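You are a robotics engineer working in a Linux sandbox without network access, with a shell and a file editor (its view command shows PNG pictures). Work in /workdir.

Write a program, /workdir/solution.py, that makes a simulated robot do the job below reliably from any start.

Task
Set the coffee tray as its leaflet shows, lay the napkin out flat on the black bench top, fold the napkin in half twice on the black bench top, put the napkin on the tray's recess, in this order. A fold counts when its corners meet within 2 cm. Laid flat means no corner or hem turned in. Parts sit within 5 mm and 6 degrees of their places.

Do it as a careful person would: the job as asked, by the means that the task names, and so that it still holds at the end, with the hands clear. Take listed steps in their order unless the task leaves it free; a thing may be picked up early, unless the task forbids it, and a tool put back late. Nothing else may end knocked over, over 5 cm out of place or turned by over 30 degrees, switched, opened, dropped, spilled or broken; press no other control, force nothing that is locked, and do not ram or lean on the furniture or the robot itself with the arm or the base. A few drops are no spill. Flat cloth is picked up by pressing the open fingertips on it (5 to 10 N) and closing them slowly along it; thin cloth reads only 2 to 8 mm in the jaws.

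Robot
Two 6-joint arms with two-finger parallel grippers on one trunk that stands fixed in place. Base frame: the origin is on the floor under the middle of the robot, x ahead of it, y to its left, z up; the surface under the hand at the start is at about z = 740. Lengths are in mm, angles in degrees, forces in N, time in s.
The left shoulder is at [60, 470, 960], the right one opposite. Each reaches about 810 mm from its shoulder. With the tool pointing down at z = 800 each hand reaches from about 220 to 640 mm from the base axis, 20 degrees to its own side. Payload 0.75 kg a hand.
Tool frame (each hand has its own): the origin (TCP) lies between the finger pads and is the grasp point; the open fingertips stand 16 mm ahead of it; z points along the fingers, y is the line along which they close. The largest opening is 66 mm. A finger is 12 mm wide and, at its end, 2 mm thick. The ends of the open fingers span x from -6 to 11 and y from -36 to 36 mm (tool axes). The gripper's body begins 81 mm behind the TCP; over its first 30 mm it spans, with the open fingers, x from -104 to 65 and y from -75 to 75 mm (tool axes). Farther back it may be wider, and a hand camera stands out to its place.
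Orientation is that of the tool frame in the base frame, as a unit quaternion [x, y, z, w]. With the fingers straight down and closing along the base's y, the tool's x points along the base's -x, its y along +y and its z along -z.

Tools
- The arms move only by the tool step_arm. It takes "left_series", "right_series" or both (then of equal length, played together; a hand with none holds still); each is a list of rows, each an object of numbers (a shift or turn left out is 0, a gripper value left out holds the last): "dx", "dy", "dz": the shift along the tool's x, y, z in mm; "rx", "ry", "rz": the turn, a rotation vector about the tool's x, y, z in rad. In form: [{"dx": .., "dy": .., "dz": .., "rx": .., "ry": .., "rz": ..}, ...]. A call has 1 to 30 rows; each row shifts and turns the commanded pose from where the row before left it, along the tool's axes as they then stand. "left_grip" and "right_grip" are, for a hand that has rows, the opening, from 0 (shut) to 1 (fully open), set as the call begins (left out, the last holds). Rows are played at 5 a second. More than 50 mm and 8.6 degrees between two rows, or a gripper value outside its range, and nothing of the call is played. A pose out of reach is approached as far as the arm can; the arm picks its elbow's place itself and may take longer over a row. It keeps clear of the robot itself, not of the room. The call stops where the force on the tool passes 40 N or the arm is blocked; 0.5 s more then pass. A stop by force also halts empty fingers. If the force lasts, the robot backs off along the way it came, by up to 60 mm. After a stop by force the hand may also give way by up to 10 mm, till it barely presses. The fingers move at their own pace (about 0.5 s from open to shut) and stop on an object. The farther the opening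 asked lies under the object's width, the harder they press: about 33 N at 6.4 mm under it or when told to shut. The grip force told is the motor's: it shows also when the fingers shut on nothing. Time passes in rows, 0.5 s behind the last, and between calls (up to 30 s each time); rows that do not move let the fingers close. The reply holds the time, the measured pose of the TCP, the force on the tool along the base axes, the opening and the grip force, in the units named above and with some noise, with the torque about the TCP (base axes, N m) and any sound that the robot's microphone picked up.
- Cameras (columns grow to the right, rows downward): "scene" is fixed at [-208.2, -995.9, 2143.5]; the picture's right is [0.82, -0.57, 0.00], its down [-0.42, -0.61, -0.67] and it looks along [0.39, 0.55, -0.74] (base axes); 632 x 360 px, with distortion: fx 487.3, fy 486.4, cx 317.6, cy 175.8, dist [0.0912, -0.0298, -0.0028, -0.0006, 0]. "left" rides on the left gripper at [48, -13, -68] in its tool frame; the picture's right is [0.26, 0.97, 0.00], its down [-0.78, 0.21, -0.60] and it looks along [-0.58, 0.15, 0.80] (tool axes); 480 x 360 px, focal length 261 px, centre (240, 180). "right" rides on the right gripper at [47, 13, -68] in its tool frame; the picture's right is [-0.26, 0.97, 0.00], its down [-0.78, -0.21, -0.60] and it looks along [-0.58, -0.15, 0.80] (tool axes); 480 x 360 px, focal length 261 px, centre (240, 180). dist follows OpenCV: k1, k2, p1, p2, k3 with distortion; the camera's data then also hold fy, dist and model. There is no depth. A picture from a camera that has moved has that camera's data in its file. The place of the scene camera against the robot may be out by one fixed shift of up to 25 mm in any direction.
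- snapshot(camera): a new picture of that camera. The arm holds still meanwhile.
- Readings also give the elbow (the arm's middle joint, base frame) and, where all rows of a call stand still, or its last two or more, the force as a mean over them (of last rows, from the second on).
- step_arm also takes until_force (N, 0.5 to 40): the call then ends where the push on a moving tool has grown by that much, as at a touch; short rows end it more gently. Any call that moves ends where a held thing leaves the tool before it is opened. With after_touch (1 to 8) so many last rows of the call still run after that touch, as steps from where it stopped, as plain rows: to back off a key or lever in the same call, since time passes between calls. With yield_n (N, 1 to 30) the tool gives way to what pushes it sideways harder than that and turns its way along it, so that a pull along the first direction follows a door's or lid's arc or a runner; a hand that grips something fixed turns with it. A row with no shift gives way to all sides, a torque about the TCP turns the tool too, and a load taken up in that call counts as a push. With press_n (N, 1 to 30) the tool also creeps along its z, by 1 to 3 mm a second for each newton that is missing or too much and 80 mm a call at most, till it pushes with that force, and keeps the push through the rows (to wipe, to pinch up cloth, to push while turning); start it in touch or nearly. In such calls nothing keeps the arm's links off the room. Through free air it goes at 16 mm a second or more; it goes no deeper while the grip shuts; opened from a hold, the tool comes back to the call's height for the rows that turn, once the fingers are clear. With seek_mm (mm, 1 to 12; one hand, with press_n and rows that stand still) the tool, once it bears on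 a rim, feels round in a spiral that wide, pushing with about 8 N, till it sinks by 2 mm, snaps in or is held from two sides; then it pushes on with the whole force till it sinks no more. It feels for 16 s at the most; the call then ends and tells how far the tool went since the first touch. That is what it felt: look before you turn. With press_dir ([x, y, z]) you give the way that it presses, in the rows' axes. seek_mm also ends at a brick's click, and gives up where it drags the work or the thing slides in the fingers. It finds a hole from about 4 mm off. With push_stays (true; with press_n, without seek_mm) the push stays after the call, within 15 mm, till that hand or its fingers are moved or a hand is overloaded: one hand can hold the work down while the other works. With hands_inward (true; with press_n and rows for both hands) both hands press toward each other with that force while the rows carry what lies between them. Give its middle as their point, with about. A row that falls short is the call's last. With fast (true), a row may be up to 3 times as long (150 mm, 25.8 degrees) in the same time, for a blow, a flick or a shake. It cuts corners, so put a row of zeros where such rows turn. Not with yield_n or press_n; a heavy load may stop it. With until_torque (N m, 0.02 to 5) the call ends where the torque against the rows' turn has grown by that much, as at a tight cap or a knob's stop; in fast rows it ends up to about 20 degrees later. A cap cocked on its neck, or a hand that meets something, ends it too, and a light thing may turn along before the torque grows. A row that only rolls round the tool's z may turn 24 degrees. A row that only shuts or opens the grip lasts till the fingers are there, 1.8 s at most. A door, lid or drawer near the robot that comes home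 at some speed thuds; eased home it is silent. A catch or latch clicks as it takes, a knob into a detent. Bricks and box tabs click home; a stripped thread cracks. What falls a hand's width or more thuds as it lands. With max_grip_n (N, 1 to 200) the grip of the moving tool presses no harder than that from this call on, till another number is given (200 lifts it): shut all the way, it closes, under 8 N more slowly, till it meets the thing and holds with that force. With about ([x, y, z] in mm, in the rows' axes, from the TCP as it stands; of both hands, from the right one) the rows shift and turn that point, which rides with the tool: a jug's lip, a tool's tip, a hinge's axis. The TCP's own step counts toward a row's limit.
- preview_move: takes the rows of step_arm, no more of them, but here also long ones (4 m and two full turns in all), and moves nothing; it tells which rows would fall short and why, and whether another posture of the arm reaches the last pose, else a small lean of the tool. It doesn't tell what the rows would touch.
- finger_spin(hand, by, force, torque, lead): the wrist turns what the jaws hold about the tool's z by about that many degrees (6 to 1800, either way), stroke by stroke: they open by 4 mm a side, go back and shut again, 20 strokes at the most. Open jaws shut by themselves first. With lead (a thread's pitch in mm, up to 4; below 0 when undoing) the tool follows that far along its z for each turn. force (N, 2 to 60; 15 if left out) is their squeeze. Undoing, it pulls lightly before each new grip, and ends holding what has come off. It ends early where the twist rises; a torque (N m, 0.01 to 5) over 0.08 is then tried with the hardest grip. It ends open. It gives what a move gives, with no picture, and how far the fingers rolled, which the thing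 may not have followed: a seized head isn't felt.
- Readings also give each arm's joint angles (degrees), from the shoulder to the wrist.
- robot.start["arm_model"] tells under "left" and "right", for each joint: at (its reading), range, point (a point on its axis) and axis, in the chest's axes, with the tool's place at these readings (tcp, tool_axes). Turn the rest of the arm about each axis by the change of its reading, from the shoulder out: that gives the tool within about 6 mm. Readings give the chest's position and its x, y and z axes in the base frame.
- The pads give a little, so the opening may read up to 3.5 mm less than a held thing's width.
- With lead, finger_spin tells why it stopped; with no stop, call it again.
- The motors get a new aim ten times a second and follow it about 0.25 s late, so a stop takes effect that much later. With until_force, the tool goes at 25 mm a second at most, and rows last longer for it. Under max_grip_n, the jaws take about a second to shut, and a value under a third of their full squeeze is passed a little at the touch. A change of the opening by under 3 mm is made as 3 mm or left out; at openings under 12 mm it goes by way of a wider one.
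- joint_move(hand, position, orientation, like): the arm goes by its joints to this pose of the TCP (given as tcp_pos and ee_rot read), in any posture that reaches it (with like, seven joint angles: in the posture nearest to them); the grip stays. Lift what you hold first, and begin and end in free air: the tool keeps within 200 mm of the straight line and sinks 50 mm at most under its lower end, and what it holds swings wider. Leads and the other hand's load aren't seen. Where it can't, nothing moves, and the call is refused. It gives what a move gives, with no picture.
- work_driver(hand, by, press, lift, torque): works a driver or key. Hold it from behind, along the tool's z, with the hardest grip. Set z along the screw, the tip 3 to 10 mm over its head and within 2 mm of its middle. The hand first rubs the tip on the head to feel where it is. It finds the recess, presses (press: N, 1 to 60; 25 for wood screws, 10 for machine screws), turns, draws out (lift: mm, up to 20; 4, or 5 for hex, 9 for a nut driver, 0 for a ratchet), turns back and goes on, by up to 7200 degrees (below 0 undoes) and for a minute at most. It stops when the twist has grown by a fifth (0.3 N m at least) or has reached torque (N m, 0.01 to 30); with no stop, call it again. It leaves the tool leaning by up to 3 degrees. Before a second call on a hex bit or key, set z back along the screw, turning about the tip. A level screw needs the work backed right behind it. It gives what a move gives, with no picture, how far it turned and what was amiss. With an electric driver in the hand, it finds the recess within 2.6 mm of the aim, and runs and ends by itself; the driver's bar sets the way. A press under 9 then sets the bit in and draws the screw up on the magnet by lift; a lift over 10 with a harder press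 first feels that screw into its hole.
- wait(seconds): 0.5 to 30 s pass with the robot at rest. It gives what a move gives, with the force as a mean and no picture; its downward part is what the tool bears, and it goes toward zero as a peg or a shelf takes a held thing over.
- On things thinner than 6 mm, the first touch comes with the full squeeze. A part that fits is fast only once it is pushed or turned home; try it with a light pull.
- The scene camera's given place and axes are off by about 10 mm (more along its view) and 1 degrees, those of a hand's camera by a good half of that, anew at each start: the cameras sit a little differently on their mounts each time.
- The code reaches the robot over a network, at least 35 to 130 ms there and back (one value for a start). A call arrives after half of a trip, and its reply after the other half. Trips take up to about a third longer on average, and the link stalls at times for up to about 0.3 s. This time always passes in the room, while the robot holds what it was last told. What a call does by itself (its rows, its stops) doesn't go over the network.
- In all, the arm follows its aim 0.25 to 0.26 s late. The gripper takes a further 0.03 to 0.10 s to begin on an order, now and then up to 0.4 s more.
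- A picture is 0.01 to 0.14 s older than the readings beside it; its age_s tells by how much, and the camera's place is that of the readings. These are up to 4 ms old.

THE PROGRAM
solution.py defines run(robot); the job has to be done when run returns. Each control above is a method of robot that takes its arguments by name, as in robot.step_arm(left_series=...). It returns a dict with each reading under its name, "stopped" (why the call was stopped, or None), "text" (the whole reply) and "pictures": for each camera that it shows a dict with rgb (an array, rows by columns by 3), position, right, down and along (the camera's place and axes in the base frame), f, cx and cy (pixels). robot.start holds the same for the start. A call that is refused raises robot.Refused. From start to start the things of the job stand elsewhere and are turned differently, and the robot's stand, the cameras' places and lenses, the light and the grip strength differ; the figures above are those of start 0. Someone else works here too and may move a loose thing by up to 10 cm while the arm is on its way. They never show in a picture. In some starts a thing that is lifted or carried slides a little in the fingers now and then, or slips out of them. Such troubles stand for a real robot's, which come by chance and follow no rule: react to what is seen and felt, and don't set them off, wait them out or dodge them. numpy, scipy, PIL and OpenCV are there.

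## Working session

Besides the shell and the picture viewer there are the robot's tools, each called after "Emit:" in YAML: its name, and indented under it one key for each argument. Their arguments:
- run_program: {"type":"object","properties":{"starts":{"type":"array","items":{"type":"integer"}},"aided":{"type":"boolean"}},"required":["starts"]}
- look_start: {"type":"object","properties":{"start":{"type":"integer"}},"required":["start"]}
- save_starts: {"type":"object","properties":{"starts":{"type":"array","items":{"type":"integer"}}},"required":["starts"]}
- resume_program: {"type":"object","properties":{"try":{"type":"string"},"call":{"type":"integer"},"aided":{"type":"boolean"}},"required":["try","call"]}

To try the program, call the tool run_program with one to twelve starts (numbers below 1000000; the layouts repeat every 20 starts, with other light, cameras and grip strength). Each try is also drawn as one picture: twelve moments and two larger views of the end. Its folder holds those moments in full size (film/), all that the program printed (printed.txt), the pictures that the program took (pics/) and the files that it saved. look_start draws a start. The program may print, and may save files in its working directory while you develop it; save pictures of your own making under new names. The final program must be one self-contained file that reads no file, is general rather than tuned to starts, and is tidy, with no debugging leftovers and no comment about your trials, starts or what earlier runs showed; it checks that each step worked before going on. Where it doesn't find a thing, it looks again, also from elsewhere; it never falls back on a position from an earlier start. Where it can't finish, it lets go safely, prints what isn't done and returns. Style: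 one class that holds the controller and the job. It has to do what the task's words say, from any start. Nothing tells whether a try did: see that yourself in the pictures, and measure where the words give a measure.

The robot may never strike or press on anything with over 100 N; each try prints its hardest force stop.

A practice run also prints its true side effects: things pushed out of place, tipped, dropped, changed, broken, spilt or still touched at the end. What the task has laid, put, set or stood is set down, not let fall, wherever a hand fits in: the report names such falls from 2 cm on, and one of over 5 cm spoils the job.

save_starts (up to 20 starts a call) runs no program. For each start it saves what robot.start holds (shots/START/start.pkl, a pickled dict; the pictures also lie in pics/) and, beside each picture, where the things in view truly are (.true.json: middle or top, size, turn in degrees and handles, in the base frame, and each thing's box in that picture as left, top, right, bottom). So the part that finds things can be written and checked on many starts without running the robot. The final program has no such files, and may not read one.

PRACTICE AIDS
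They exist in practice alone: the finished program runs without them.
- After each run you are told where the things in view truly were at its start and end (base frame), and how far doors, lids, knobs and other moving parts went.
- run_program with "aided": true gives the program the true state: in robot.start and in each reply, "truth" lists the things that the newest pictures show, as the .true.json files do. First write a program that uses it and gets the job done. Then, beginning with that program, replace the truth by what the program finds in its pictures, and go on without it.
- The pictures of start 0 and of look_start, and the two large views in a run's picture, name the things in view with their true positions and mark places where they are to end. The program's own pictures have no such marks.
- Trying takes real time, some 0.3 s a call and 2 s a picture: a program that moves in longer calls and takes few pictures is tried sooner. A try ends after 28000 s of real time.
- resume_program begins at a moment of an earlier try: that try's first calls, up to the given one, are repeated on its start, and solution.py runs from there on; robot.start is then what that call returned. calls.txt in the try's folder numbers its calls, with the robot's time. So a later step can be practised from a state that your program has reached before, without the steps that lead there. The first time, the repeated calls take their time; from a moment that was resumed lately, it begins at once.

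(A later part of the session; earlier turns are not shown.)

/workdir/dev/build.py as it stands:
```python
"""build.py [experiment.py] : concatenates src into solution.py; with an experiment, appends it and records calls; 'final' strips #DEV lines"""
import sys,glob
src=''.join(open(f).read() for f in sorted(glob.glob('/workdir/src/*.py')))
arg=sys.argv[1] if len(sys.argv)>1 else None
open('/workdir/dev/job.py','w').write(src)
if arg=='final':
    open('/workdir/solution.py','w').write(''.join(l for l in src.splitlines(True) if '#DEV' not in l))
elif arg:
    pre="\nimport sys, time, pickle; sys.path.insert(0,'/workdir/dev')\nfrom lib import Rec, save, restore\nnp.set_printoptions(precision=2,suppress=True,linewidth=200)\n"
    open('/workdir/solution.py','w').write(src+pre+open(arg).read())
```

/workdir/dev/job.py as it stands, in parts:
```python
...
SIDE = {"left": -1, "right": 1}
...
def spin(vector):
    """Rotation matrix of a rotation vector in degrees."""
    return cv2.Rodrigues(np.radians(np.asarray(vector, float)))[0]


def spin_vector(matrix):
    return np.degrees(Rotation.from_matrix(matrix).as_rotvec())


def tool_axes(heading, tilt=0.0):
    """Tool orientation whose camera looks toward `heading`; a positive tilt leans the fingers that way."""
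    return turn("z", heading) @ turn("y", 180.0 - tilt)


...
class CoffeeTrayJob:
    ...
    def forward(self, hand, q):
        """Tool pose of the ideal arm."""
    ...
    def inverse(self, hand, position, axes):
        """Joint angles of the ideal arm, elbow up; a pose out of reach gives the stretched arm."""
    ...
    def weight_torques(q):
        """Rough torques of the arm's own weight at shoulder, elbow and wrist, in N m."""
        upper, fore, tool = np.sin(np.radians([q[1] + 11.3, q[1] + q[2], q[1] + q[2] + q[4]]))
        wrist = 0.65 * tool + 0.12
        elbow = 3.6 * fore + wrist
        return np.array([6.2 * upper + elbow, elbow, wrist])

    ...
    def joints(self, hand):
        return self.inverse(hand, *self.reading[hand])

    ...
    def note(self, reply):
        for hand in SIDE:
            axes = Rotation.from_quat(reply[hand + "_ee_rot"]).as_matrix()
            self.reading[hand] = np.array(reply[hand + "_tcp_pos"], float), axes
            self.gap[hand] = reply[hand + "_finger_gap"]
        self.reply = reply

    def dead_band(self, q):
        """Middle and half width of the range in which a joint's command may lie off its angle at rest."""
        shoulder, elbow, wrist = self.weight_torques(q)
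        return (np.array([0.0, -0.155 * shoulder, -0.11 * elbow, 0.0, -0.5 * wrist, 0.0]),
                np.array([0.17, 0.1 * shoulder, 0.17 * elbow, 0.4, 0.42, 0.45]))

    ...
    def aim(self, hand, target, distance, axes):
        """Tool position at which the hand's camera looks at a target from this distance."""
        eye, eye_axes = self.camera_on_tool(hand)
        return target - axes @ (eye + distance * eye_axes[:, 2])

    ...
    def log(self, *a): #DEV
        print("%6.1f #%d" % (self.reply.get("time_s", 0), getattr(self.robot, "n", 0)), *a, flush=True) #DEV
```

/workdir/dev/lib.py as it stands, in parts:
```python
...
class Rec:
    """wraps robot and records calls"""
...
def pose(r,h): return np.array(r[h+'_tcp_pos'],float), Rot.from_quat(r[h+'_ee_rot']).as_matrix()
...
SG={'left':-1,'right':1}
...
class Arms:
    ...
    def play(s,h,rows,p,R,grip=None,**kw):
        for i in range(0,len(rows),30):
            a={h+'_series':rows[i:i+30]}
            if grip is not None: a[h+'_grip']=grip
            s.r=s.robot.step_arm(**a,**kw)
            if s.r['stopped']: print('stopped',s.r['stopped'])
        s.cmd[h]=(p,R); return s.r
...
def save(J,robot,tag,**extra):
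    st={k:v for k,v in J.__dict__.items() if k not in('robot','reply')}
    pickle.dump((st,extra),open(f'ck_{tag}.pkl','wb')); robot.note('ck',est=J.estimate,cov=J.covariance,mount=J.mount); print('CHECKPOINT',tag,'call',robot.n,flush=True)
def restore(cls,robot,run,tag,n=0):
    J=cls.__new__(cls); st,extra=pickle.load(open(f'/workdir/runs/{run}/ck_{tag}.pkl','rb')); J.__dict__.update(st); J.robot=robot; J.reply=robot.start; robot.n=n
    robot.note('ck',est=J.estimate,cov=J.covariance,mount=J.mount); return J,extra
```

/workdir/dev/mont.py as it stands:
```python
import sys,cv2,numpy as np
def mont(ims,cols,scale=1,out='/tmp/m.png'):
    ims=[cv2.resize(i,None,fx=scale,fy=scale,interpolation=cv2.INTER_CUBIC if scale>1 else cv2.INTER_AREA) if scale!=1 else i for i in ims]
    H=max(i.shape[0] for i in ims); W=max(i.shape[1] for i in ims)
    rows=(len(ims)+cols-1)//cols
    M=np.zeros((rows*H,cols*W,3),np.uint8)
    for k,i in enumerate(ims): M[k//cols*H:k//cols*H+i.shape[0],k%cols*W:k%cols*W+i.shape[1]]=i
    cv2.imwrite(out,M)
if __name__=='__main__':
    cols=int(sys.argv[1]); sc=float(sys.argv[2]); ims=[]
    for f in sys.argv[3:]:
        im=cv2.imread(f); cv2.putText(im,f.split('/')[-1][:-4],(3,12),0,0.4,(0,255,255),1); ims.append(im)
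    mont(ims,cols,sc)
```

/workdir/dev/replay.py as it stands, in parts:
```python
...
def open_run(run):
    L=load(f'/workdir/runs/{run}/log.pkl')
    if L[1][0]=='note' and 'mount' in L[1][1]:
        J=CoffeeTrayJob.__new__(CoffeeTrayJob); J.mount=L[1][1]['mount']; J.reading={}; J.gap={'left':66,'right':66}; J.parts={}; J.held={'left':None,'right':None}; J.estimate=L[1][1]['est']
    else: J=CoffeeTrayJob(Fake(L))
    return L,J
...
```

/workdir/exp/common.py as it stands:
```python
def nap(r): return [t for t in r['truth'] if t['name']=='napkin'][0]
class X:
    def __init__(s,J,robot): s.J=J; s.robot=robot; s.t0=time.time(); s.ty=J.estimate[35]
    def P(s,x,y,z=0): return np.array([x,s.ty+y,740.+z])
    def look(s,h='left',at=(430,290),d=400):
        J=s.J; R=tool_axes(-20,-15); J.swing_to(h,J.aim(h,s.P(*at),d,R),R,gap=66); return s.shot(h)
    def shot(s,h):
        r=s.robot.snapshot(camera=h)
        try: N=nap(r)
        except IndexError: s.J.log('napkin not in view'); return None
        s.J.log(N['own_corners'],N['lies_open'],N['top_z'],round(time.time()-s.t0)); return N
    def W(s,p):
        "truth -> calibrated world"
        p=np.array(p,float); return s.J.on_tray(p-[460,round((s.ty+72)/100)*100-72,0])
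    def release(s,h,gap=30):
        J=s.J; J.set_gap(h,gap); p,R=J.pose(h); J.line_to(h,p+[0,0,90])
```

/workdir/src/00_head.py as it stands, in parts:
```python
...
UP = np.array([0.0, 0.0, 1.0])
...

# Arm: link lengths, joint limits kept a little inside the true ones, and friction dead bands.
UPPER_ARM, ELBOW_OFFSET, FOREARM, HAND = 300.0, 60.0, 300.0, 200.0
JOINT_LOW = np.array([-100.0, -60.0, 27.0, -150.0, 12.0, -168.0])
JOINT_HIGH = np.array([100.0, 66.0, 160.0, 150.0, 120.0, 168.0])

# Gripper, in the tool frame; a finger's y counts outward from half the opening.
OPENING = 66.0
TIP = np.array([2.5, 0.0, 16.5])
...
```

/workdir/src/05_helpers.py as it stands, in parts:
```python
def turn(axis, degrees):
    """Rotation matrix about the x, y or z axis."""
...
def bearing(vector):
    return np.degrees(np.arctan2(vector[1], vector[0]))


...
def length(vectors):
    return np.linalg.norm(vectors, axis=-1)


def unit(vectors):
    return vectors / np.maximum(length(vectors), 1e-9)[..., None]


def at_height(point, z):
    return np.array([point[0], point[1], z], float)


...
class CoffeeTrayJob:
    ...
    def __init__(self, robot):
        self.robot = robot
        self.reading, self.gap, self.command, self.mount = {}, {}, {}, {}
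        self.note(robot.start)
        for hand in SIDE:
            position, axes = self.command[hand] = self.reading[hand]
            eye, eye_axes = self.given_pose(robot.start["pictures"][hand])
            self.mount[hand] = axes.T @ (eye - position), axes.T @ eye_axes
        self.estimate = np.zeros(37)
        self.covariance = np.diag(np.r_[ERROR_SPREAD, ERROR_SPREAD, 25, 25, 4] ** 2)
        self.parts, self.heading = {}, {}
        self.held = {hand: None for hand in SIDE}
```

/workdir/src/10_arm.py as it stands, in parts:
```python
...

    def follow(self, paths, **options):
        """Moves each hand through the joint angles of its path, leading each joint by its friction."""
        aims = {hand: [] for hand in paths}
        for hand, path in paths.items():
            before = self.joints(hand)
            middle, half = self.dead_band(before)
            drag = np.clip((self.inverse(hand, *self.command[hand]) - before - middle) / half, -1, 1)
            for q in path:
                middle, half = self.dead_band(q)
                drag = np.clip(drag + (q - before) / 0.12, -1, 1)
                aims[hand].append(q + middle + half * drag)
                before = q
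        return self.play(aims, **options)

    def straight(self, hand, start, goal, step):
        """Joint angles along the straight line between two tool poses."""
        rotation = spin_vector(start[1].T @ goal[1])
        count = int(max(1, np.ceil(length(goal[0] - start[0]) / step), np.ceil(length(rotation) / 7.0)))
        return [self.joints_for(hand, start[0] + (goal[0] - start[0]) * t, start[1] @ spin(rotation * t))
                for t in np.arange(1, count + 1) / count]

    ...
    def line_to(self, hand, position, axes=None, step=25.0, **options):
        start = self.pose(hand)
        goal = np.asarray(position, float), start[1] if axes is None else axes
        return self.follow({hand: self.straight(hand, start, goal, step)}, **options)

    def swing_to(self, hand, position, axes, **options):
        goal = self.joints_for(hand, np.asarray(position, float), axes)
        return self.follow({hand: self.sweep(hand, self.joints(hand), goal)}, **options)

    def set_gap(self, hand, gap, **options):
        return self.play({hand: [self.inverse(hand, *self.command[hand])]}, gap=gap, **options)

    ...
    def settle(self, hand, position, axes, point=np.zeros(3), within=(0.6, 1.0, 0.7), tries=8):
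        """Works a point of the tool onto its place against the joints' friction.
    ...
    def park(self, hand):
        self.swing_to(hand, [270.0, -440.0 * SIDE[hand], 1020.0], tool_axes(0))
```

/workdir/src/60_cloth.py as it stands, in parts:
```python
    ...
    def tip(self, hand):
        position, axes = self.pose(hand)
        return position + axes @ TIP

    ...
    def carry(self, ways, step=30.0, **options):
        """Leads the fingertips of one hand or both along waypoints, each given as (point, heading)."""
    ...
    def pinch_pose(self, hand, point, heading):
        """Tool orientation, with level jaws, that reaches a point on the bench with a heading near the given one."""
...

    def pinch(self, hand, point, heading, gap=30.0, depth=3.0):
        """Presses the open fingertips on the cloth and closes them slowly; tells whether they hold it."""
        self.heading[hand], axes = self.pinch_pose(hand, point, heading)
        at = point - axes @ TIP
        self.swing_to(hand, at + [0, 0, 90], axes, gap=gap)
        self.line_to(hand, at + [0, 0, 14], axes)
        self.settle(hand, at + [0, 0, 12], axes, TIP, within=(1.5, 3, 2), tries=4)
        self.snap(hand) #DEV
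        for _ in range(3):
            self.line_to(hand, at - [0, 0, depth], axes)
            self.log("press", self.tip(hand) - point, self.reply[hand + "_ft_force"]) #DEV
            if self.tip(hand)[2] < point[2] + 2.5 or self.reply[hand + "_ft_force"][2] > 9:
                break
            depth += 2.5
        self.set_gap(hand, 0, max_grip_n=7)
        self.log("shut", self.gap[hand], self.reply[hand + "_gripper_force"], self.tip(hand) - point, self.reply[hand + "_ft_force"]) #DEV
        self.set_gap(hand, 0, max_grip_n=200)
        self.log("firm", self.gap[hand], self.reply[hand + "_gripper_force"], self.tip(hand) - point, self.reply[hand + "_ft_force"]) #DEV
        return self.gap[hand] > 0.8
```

View /tmp/m.png

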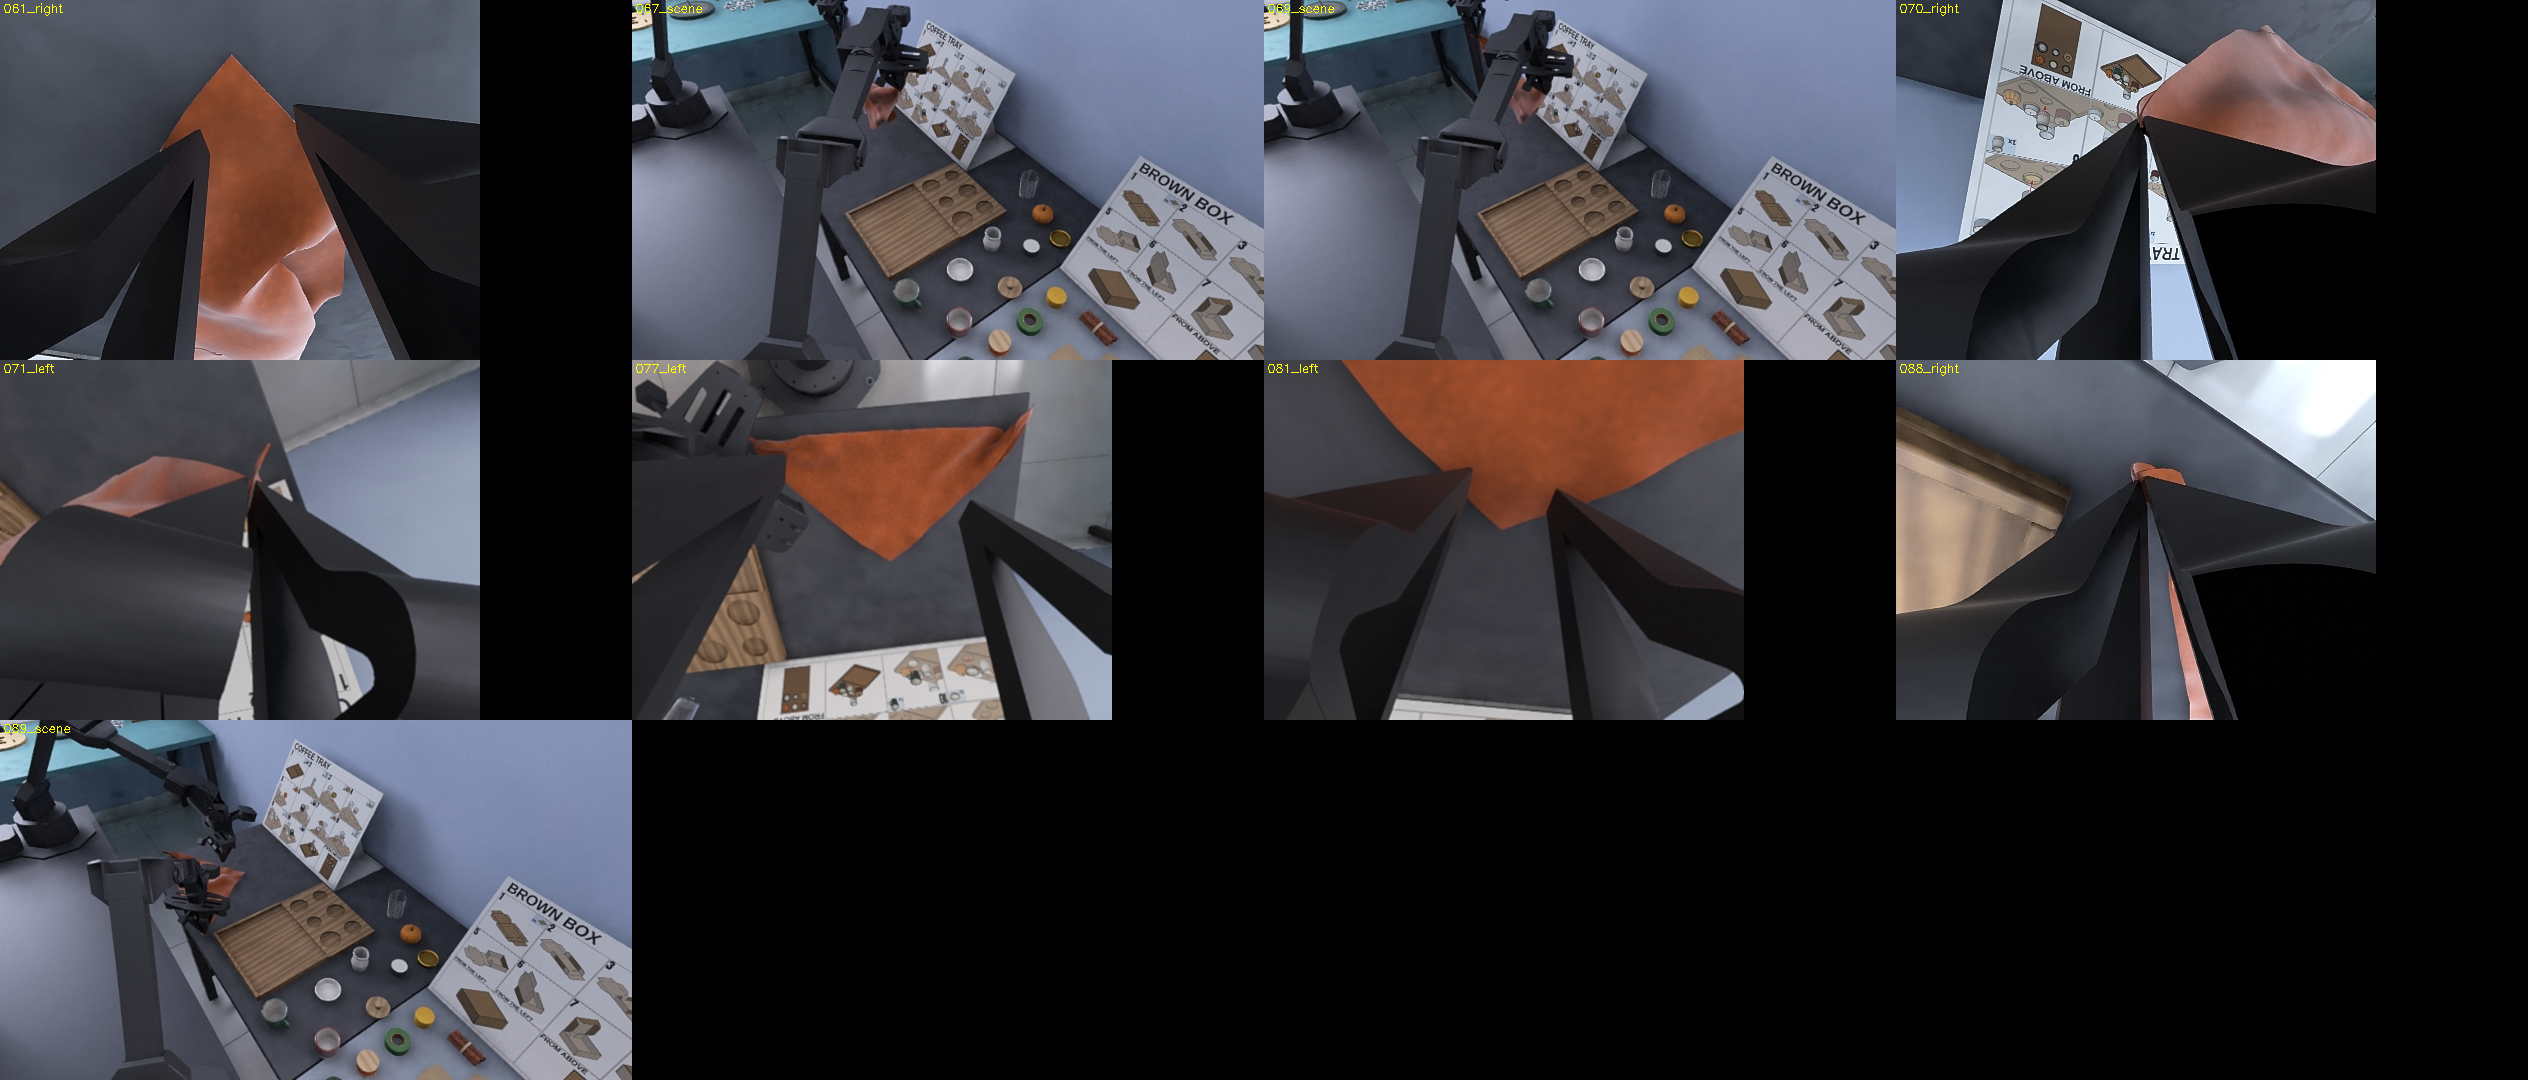

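```bash
cd /workdir && cat > dev/stiff.py <<'E'
from replay import *
import sys
def jac(J,h,q):
    p,R=J.forward(h,q); out=[]
    for e in np.eye(6):
        p2,R2=J.forward(h,q+e*0.01); out.append(np.r_[(p2-p)/1000,np.radians(spin_vector(R2@R.T))]/np.radians(0.01))
    return np.array(out)
D=[]
for run in ('013_start0','013_start2','009_start0','009_start3','012_start0'):
    L,J=open_run(run); cmd={}
    for name,kw,r in L[1:]:
        if name=='joint_move': cmd[kw['hand']]=(np.array(kw['position']),Rotation.from_quat(kw['orientation']).as_matrix())
        if name!='step_arm': continue
        J.note(r)
        for h in SIDE:
            if h+'_series' in kw and h in cmd:
                p,R=cmd[h]
                for row in kw[h+'_series']:
                    p=p+R@[row['dx'],row['dy'],row['dz']]; R=R@spin(np.degrees([row['rx'],row['ry'],row['rz']]))
                cmd[h]=(p,R)
                if r['stopped']: cmd[h]=J.reading[h]; continue
                q=J.joints(h); lead=J.inverse(h,p,R)-q
                tau=jac(J,h,q)@np.r_[r[h+'_ft_force'],r[h+'_ft_torque']]
                if np.abs(lead).max()<4: D.append(np.r_[lead,tau,J.weight_torques(q),J.dead_band(q)[0]])
D=np.array(D); print(len(D))
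for j in range(6):
    A=np.c_[D[:,6+j],np.ones(len(D))]
    if j in(1,2,4): A=np.c_[A,D[:,12+{1:0,2:1,4:2}[j]]]
    c=np.linalg.lstsq(A,D[:,j],rcond=None)[0]; print(j,c,'res',(A@c-D[:,j]).std().round(3),'tau sd',D[:,6+j].std().round(2),'corr',np.corrcoef(D[:,j]-D[:,15+j],D[:,6+j])[0,1].round(2))
E
cd dev && python3 stiff.py
```

```text
94
0 [-0.17 -0.01] res 0.215 tau sd 0.26 corr -0.2
1 [-0.19 -0.34 -0.01] res 0.647 tau sd 1.36 corr -0.33
2 [-0.2   0.83 -0.36] res 0.343 tau sd 1.79 corr -0.7
3 [ 0.07 -0.01] res 0.306 tau sd 0.12 corr 0.03
4 [-0.    0.   -0.61] res 0.373 tau sd 1.27 corr -0.0
5 [-1.58  0.09] res 0.395 tau sd 0.04 corr -0.15
```

```bash
cd /workdir && python3 - <<'E'
s=open('src/10_arm.py').read()
a=s.index('    def follow(self'); b=s.index('    def straight(self')
s=s[:a]+'''    def give(self, hand, q, force):
        """Angles by which the soft joints must be led for the fingertips to exert this force."""
        poses = [self.forward(hand, q + 0.01 * e) for e in np.vstack([np.zeros(6), np.eye(6)])]
        tips = np.array([position + axes @ TIP for position, axes in poses])
        return COMPLIANCE * ((tips[1:] - tips[0]) @ force) / np.radians(0.01) / 1000

    def follow(self, paths, press=0.0, **options):
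        """Moves each hand through the joint angles of its path, leading each joint by its friction.

        At the path's end the fingertips are to press down with `press` newtons.
        """
        aims = {hand: [] for hand in paths}
        for hand, path in paths.items():
            before = self.joints(hand)
            middle, half = self.dead_band(before)
            lead = self.inverse(hand, *self.command[hand]) - before - self.pressing[hand]
            drag = np.clip((lead - middle) / half, -1, 1)
            for q in path:
                middle, half = self.dead_band(q)
                drag = np.clip(drag + (q - before) / 0.12, -1, 1)
                aims[hand].append(q + middle + half * drag)
                before = q
            self.pressing[hand] = self.give(hand, before, -press * UP)
            if press:
                aims[hand].append(aims[hand][-1] + self.pressing[hand])
        return self.play(aims, **options)

'''+s[b:]
open('src/10_arm.py','w').write(s)
s=open('src/00_head.py').read()
s=s.replace("JOINT_HIGH = np.array([100.0, 66.0, 160.0, 150.0, 120.0, 168.0])\n","JOINT_HIGH = np.array([100.0, 66.0, 160.0, 150.0, 120.0, 168.0])\nCOMPLIANCE = np.array([1.0, 0.19, 0.21, 3.0, 1.2, 3.0])  # degrees per N m\n").replace("joint limits kept a little inside the true ones, and friction dead bands.","joint limits kept a little inside the true ones, and the joints' softness.")
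open('src/00_head.py','w').write(s)
s=open('src/05_helpers.py').read()
s=s.replace("        self.held = {hand: None for hand in SIDE}\n","        self.held = {hand: None for hand in SIDE}\n        self.pressing = {hand: np.zeros(6) for hand in SIDE}\n")
open('src/05_helpers.py','w').write(s)
s=open('src/60_cloth.py').read()
a=s.index('    def pinch(self')
s=s[:a]+'''    def pinch(self, hand, point, heading, gap=30.0, press=6.0, roll=0.0, slow=7):
        """Presses the open fingertips on the cloth and closes them slowly; tells whether they hold it."""
        self.heading[hand], axes = self.pinch_pose(hand, point, heading)
        axes = axes @ turn("x", roll)
        at = point - axes @ TIP
        if length(self.tip(hand) - point) > 90:
            self.swing_to(hand, at + [0, 0, 90], axes, gap=gap)
        self.line_to(hand, at + [0, 0, 16], axes, gap=gap)
        self.settle(hand, at + [0, 0, 12], axes, TIP, within=(1.5, 3, 1), tries=4)
        self.line_to(hand, at + [0, 0, 2], axes, press=press)
        say = lambda tag: self.log(tag, self.gap[hand], self.reply[hand + "_gripper_force"], self.tip(hand) - point, self.reply[hand + "_ft_force"], spin_vector(axes.T @ self.pose(hand)[1])) #DEV
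        say("press") #DEV
        self.set_gap(hand, 0, max_grip_n=slow)
        self.set_gap(hand, 0, max_grip_n=200)
        say("firm") #DEV
        return self.gap[hand] > 0.8
'''
open('src/60_cloth.py','w').write(s)
s=open('dev/lib.py').read()
s=s.replace("J.__dict__.update(st);","J.pressing={h:np.zeros(6) for h in SG}; J.__dict__.update(st);")
open('dev/lib.py','w').write(s)
E
cat > exp/cloth4.py <<'E'
exec(open('/workdir/exp/common.py').read())
def run(robot):
    robot=Rec(robot); J,e=restore(CoffeeTrayJob,robot,'014_start2','tri',61); x=X(J,robot); P=x.P; N=e['N']
    for k in range(4):
        C=x.W(N['own_corners']); c=x.W(N['centre']); d=unit(at_height(c-C[1],0)); g=at_height(C[1]+20*d,740)
        ok=J.pinch('left',g,bearing(d),gap=26+4*k); hl=J.heading['left']
        if ok: break
        x.release('left'); N=x.shot('left')
    hr=J.heading['right']; print(hr,hl)
    J.carry({'left':[(g+[-10,0,80],hl),(P(450,330,250),hl),(P(480,390,340),hl)],'right':[(P(290,140,80),hr),(P(420,140,250),hr),(P(480,140,340),hr)]})
    J.log(J.gap,J.reply['left_ft_force'],J.reply['right_ft_force']); x.shot('scene')
    J.carry({'right':[(P(590,140,300),hr),(P(590,140,270),hr),(P(430,140,80),hr),(P(285,140,4),hr)],'left':[(P(590,392,300),hl),(P(590,392,270),hl),(P(430,392,80),hl),(P(285,392,4),hl)]})
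    x.shot('scene')
    x.release('left'); x.release('right'); J.park('right'); N=x.look(); save(J,robot,'flat',N=N)
E
python3 dev/build.py exp/cloth4.py
```

```text
(no output)
```

Emit:
resume_program:
  try: "014_start2"
  call: 61
  aided: true

```text
start 2: the program ran to its end; ended at 153 s after 37 calls; force stops 0; side effects: none; picture: runs/015_start2/film.png
truly, at the start (base frame, mm): small water glass middle [723.0, -265.0, 776.0], turned 140.0 degrees; brass candle dish middle [681.0, -425.0, 746.0], turned 75.0 degrees; mini pumpkin middle [696.0, -350.0, 763.0], turned 99.0 degrees; red sugar pot middle [354.0, -461.0, 759.0], turned -77.0 degrees; little cream jug middle [536.0, -343.0, 766.0], turned 96.0 degrees; little saucer middle [430.0, -359.0, 748.0], turned 71.0 degrees; green coffee cup middle [300.0, -361.0, 765.0], turned -79.0 degrees; wooden sugar lid middle [494.0, -455.0, 753.0], turned -147.0 degrees; night light candle middle [602.0, -407.0, 751.0], turned 108.0 degrees; napkin middle [416.0, 140.0, 760.0], its own corners [[466.0, 237.0, 741.0], [413.0, 145.0, 741.0], [336.0, 71.0, 741.0], [308.0, 143.0, 741.0]], 22% lying open; black bench top top [545.0, -67.0, 740.0], turned 90.0 degrees; tray's recess top [391.0, -172.0, 748.0], turned -90.0 degrees; oak coffee tray middle [460.0, -172.0, 749.0], turned -90.0 degrees; pin frog middle [315.0, -535.0, 750.0], turned -90.0 degrees; raffia spool middle [395.0, -535.0, 754.0], turned -90.0 degrees; stem tape middle [475.0, -535.0, 749.0], turned -90.0 degrees
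truly, at the end (base frame, mm): small water glass middle [723.0, -265.0, 776.0], turned 140.0 degrees; brass candle dish middle [681.0, -425.0, 746.0], turned 75.0 degrees; mini pumpkin middle [696.0, -350.0, 763.0], turned 99.0 degrees; red sugar pot middle [354.0, -461.0, 759.0], turned -77.0 degrees; little cream jug middle [536.0, -343.0, 766.0], turned 96.0 degrees; little saucer middle [430.0, -359.0, 748.0], turned 71.0 degrees; green coffee cup middle [300.0, -361.0, 765.0], turned -79.0 degrees; wooden sugar lid middle [494.0, -455.0, 753.0], turned -147.0 degrees; night light candle middle [602.0, -407.0, 751.0], turned 108.0 degrees; napkin middle [408.0, 100.0, 742.0], its own corners [[556.0, 246.0, 741.0], [268.0, 234.0, 753.0], [260.0, -32.0, 759.0], [514.0, -15.0, 741.0]], 89% lying open; black bench top top [545.0, -67.0, 740.0], turned 90.0 degrees; tray's recess top [391.0, -172.0, 748.0], turned -90.0 degrees; pin frog middle [315.0, -535.0, 750.0], turned -90.0 degrees; raffia spool middle [395.0, -535.0, 754.0], turned -90.0 degrees; stem tape middle [475.0, -535.0, 749.0], turned -90.0 degrees; brown box inner wall middle [430.0, -632.0, 741.0], turned to -0.0 degrees (shut 90.0, open 0.0)
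truly, parts that move: brown box inner wall turns from 90 (shut) to 0 (open) degrees: -0 at the start, -0 to -0 on the way, -0 at the end
 105.7 #65 press 25.8 0.2 [ 3.15 -1.4   2.63] [-7.8, 5.0, 10.0] [ 0.02 -0.92 -0.09]
 108.8 #67 firm 0.0 6.1 [ 5.   -2.37  2.47] [-0.5, -0.4, 8.4] [ 0.13 -1.15 -0.09]
 111.1 #70 [[281.0, 339.0, 761.0], [473.0, 132.0, 741.0], [267.0, -44.0, 761.0], [434.0, 144.0, 741.0]] 0.47 770.0 20
 116.3 #76 press 29.9 0.1 [0.69 0.44 2.41] [-4.9, 3.6, 11.7] [-0.26 -0.34 -0.07]
 122.6 #78 firm 0.0 3.3 [2.85 0.35 2.45] [-0.6, 1.1, 11.4] [-0.05 -0.59 -0.3 ]
 125.1 #81 [[300.0, 340.0, 768.0], [480.0, 128.0, 741.0], [267.0, -43.0, 762.0], [434.0, 139.0, 741.0]] 0.47 774.0 50
 129.5 #85 press 34.2 0.3 [ 3.12 -2.54  2.46] [-3.9, 3.5, 8.9] [ 0.33 -0.86 -0.06]
 134.5 #87 firm 1.4 33.3 [ 4.69 -1.01  2.49] [-2.7, 3.0, 8.4] [ 0.1  -0.96 -0.41]
43.81739059809406 -8.934926350224579
 138.0 #88 {'left': 1.4, 'right': 1.2} [1.7, -2.8, -2.8] [12.9, 14.1, 7.8]
 138.0 #89 [[476.0, 242.0, 801.0], [487.0, 212.0, 1090.0], [470.0, -44.0, 1085.0], [495.0, -27.0, 815.0]] 0.15 1090.0 77
 142.9 #91 [[557.0, 246.0, 741.0], [292.0, 214.0, 756.0], [276.0, -36.0, 759.0], [514.0, -15.0, 741.0]] 0.87 761.0 89
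 152.5 #98 [[556.0, 246.0, 741.0], [268.0, 234.0, 753.0], [260.0, -32.0, 759.0], [514.0, -15.0, 741.0]] 0.89 759.0 97
CHECKPOINT flat call 98
```

```bash
cd /workdir; R=$(ls -d runs/* | tail -1); echo $R; ls $R/pics/*.png | wc -l;  python3 dev/mont.py 3 1 $(ls $R/pics/*.png | tail -6)
```

```text
runs/015_start2
6
```

View /tmp/m.png

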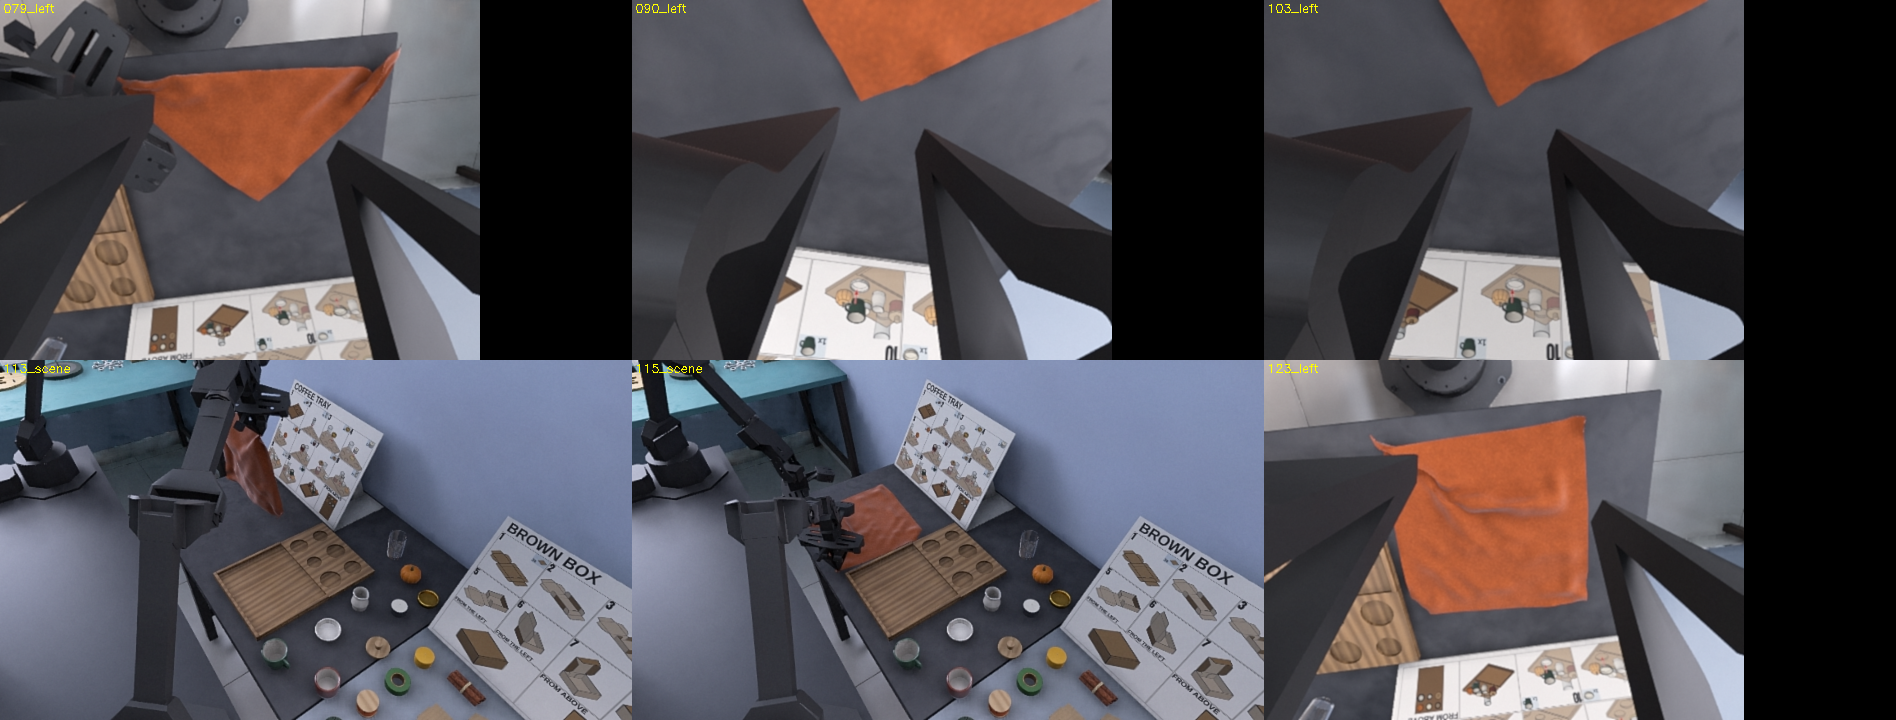

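```bash
cd /workdir && cat > exp/cloth5.py <<'E'
exec(open('/workdir/exp/common.py').read())
def run(robot):
    robot=Rec(robot); J,e=restore(CoffeeTrayJob,robot,'015_start2','flat',98); x=X(J,robot); P=x.P; N=e['N']
    J.pinch('left',P(450,460),0,gap=30); x.release('left')
    tests=[((500,370),0,20,6,7),((500,290),0,30,6,7),((500,210),0,40,6,7),((440,370),45,30,6,7),((440,290),90,30,3,7),((440,210),0,30,6,200),((320,370),0,40,3,200),((320,290),45,40,6,7)]
    for (a,b),hd,gap,press,slow in tests:
        print('---',a,b,hd,gap,press,slow)
        R=tool_axes(75,35); J.swing_to('right',J.aim('right',P(a,b),230,R),R,gap=66)
        ok=J.pinch('left',P(a,b),hd,gap=gap,press=press,slow=slow); p,R=J.pose('left'); J.line_to('left',p+[0,0,15]); print(ok,J.gap['left']); x.shot('right')
        J.line_to('left',p+[0,0,0],press=3); x.release('left',gap=gap)
    J.park('right'); x.look()
E
python3 dev/build.py exp/cloth5.py
```

```text
(no output)
```

Emit:
resume_program:
  try: "015_start2"
  call: 98
  aided: true

```text
start 2: the program ran to its end; ended at 302 s after 113 calls; force stops 1, the hardest at 40 N; side effects: none; picture: runs/016_start2/film.png
truly, at the start (base frame, mm): small water glass middle [723.0, -265.0, 776.0], turned 140.0 degrees; brass candle dish middle [681.0, -425.0, 746.0], turned 75.0 degrees; mini pumpkin middle [696.0, -350.0, 763.0], turned 99.0 degrees; red sugar pot middle [354.0, -461.0, 759.0], turned -77.0 degrees; little cream jug middle [536.0, -343.0, 766.0], turned 96.0 degrees; little saucer middle [430.0, -359.0, 748.0], turned 71.0 degrees; green coffee cup middle [300.0, -361.0, 765.0], turned -79.0 degrees; wooden sugar lid middle [494.0, -455.0, 753.0], turned -147.0 degrees; night light candle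 middle [602.0, -407.0, 751.0], turned 108.0 degrees; napkin middle [416.0, 140.0, 760.0], its own corners [[466.0, 237.0, 741.0], [413.0, 145.0, 741.0], [336.0, 71.0, 741.0], [308.0, 143.0, 741.0]], 22% lying open; black bench top top [545.0, -67.0, 740.0], turned 90.0 degrees; tray's recess top [391.0, -172.0, 748.0], turned -90.0 degrees; oak coffee tray middle [460.0, -172.0, 749.0], turned -90.0 degrees; pin frog middle [315.0, -535.0, 750.0], turned -90.0 degrees; raffia spool middle [395.0, -535.0, 754.0], turned -90.0 degrees; stem tape middle [475.0, -535.0, 749.0], turned -90.0 degrees
truly, at the end (base frame, mm): small water glass middle [723.0, -265.0, 776.0], turned 140.0 degrees; brass candle dish middle [681.0, -425.0, 746.0], turned 75.0 degrees; mini pumpkin middle [696.0, -350.0, 763.0], turned 99.0 degrees; red sugar pot middle [354.0, -461.0, 759.0], turned -77.0 degrees; little cream jug middle [536.0, -343.0, 766.0], turned 96.0 degrees; little saucer middle [430.0, -359.0, 748.0], turned 71.0 degrees; green coffee cup middle [300.0, -361.0, 765.0], turned -79.0 degrees; wooden sugar lid middle [494.0, -455.0, 753.0], turned -147.0 degrees; night light candle middle [602.0, -407.0, 751.0], turned 108.0 degrees; napkin middle [416.0, 94.0, 743.0], its own corners [[567.0, 227.0, 741.0], [279.0, 236.0, 753.0], [270.0, -51.0, 741.0], [525.0, 3.0, 741.0]], 88% lying open; black bench top top [545.0, -67.0, 740.0], turned 90.0 degrees; pin frog middle [315.0, -535.0, 750.0], turned -90.0 degrees; raffia spool middle [395.0, -535.0, 754.0], turned -90.0 degrees; stem tape middle [475.0, -535.0, 749.0], turned -90.0 degrees; brown box inner wall middle [430.0, -632.0, 741.0], turned to -0.0 degrees (shut 90.0, open 0.0); brown box right front ear middle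 [317.0, -692.0, 741.0], turned to -0.0 degrees (shut 90.0, open 0.0)
truly, parts that move: brown box inner wall turns from 90 (shut) to 0 (open) degrees: -0 at the start, -0 to -0 on the way, -0 at the end; brown box right front ear turns from 90 (shut) to 0 (open) degrees: -0 at the start, -0 to -0 on the way, -0 at the end
 firm 0.0 6.4 [ 3.42 -0.09  3.58] [-8.2, 4.8, 1.2] [-0.04 -0.52  0.2 ]
False 0.0
 177.0 #114 [[556.0, 246.0, 741.0], [268.0, 234.0, 753.0], [260.0, -32.0, 759.0], [514.0, -15.0, 741.0]] 0.89 759.0 15
--- 500 290 0 30 6 7
 185.9 #122 press 29.9 0.0 [0.19 0.5  1.84] [-1.9, 2.3, 3.0] [-0.1   0.09 -0.37]
 189.2 #124 firm 1.9 12.2 [0.61 0.08 1.65] [0.7, 0.5, 4.6] [-0.1  -0.02 -0.37]
True 1.7
 190.0 #126 [[565.0, 220.0, 741.0], [277.0, 237.0, 754.0], [261.0, -39.0, 744.0], [521.0, 2.0, 741.0]] 0.85 775.0 27
--- 500 210 0 40 6 7
 201.4 #137 press 39.8 0.0 [1.12 1.25 3.76] [-1.6, 1.6, 7.1] [-0.35 -0.04 -0.27]
 205.3 #139 firm 2.0 6.2 [ 1.33 -1.35  3.52] [1.7, -1.8, 6.6] [-0.25 -0.4  -0.03]
True 1.9
 206.0 #141 [[566.0, 224.0, 742.0], [278.0, 238.0, 753.0], [273.0, -52.0, 741.0], [525.0, 15.0, 741.0]] 0.84 774.0 52
--- 440 370 45 30 6 7
 216.7 #149 press 29.9 0.0 [2.01 0.96 4.31] [-0.6, 0.6, 1.7] [ 0.25 -0.44 -0.06]
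 219.6 #151 firm 0.0 0.0 [0.67 2.16 2.46] [-1.6, 0.4, 1.9] [-0.11 -0.46 -0.06]
False 0.0
 220.4 #153 [[567.0, 226.0, 742.0], [278.0, 238.0, 753.0], [274.0, -52.0, 741.0], [529.0, 9.0, 741.0]] 0.86 757.0 65
--- 440 290 90 30 3 7
 232.3 #161 press 29.9 0.1 [ 5.2  -3.2   8.91] [-4.0, 3.8, 2.2] [-0.87 -0.59 -0.02]
 238.6 #163 firm 0.2 0.1 [ 5.55 -3.22  8.45] [-3.6, 1.9, 2.1] [-1.03 -0.58  0.32]
False 0.2
 239.5 #165 [[567.0, 227.0, 741.0], [278.0, 238.0, 753.0], [274.0, -52.0, 741.0], [529.0, 9.0, 741.0]] 0.86 757.0 83
--- 440 210 0 30 6 200
 253.1 #176 press 30.1 0.1 [1.14 0.81 2.11] [-5.4, 4.5, 3.9] [-0.05  0.11  0.02]
 259.4 #178 firm 1.9 3.2 [1.29 0.91 2.07] [-6.7, 7.0, 5.8] [-0.28  0.33  0.01]
True 1.9
 260.3 #180 [[567.0, 227.0, 741.0], [279.0, 236.0, 753.0], [276.0, -52.0, 741.0], [523.0, 22.0, 741.0]] 0.85 776.0 105
--- 320 370 0 40 3 200
 271.1 #189 press 40.0 0.1 [ 3.28 -3.09  7.82] [-1.0, 1.2, 2.8] [ 0.51 -0.91  0.18]
 272.8 #191 firm 0.0 26.3 [ 2.83 -2.83  6.29] [-3.5, 3.3, 1.2] [ 0.5  -0.68  0.18]
False 0.0
 273.6 #193 [[567.0, 227.0, 741.0], [279.0, 236.0, 753.0], [270.0, -51.0, 741.0], [525.0, 3.0, 741.0]] 0.89 755.0 115
--- 320 290 45 40 6 7
 285.6 #201 press 40.0 0.1 [2.01 0.23 2.95] [0.9, -1.0, 3.3] [-0.49  0.09 -0.09]
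 289.5 #203 firm 0.0 19.2 [1.33 1.04 1.56] [0.3, -1.0, 3.2] [-0.42  0.23  0.17]
False 0.0
 290.3 #205 [[567.0, 227.0, 741.0], [279.0, 236.0, 753.0], [270.0, -51.0, 741.0], [525.0, 3.0, 741.0]] 0.88 755.0 128
 302.1 #211 [[567.0, 227.0, 741.0], [279.0, 236.0, 753.0], [270.0, -51.0, 741.0], [525.0, 3.0, 741.0]] 0.88 755.0 137
```

```bash
cd /workdir; R=$(ls -d runs/* | tail -1); echo $R; ls $R/pics/*.png | wc -l;  python3 dev/mont.py 3 1.3 $(ls $R/pics/*.png | tail -9)
```

```text
runs/016_start2
10
```

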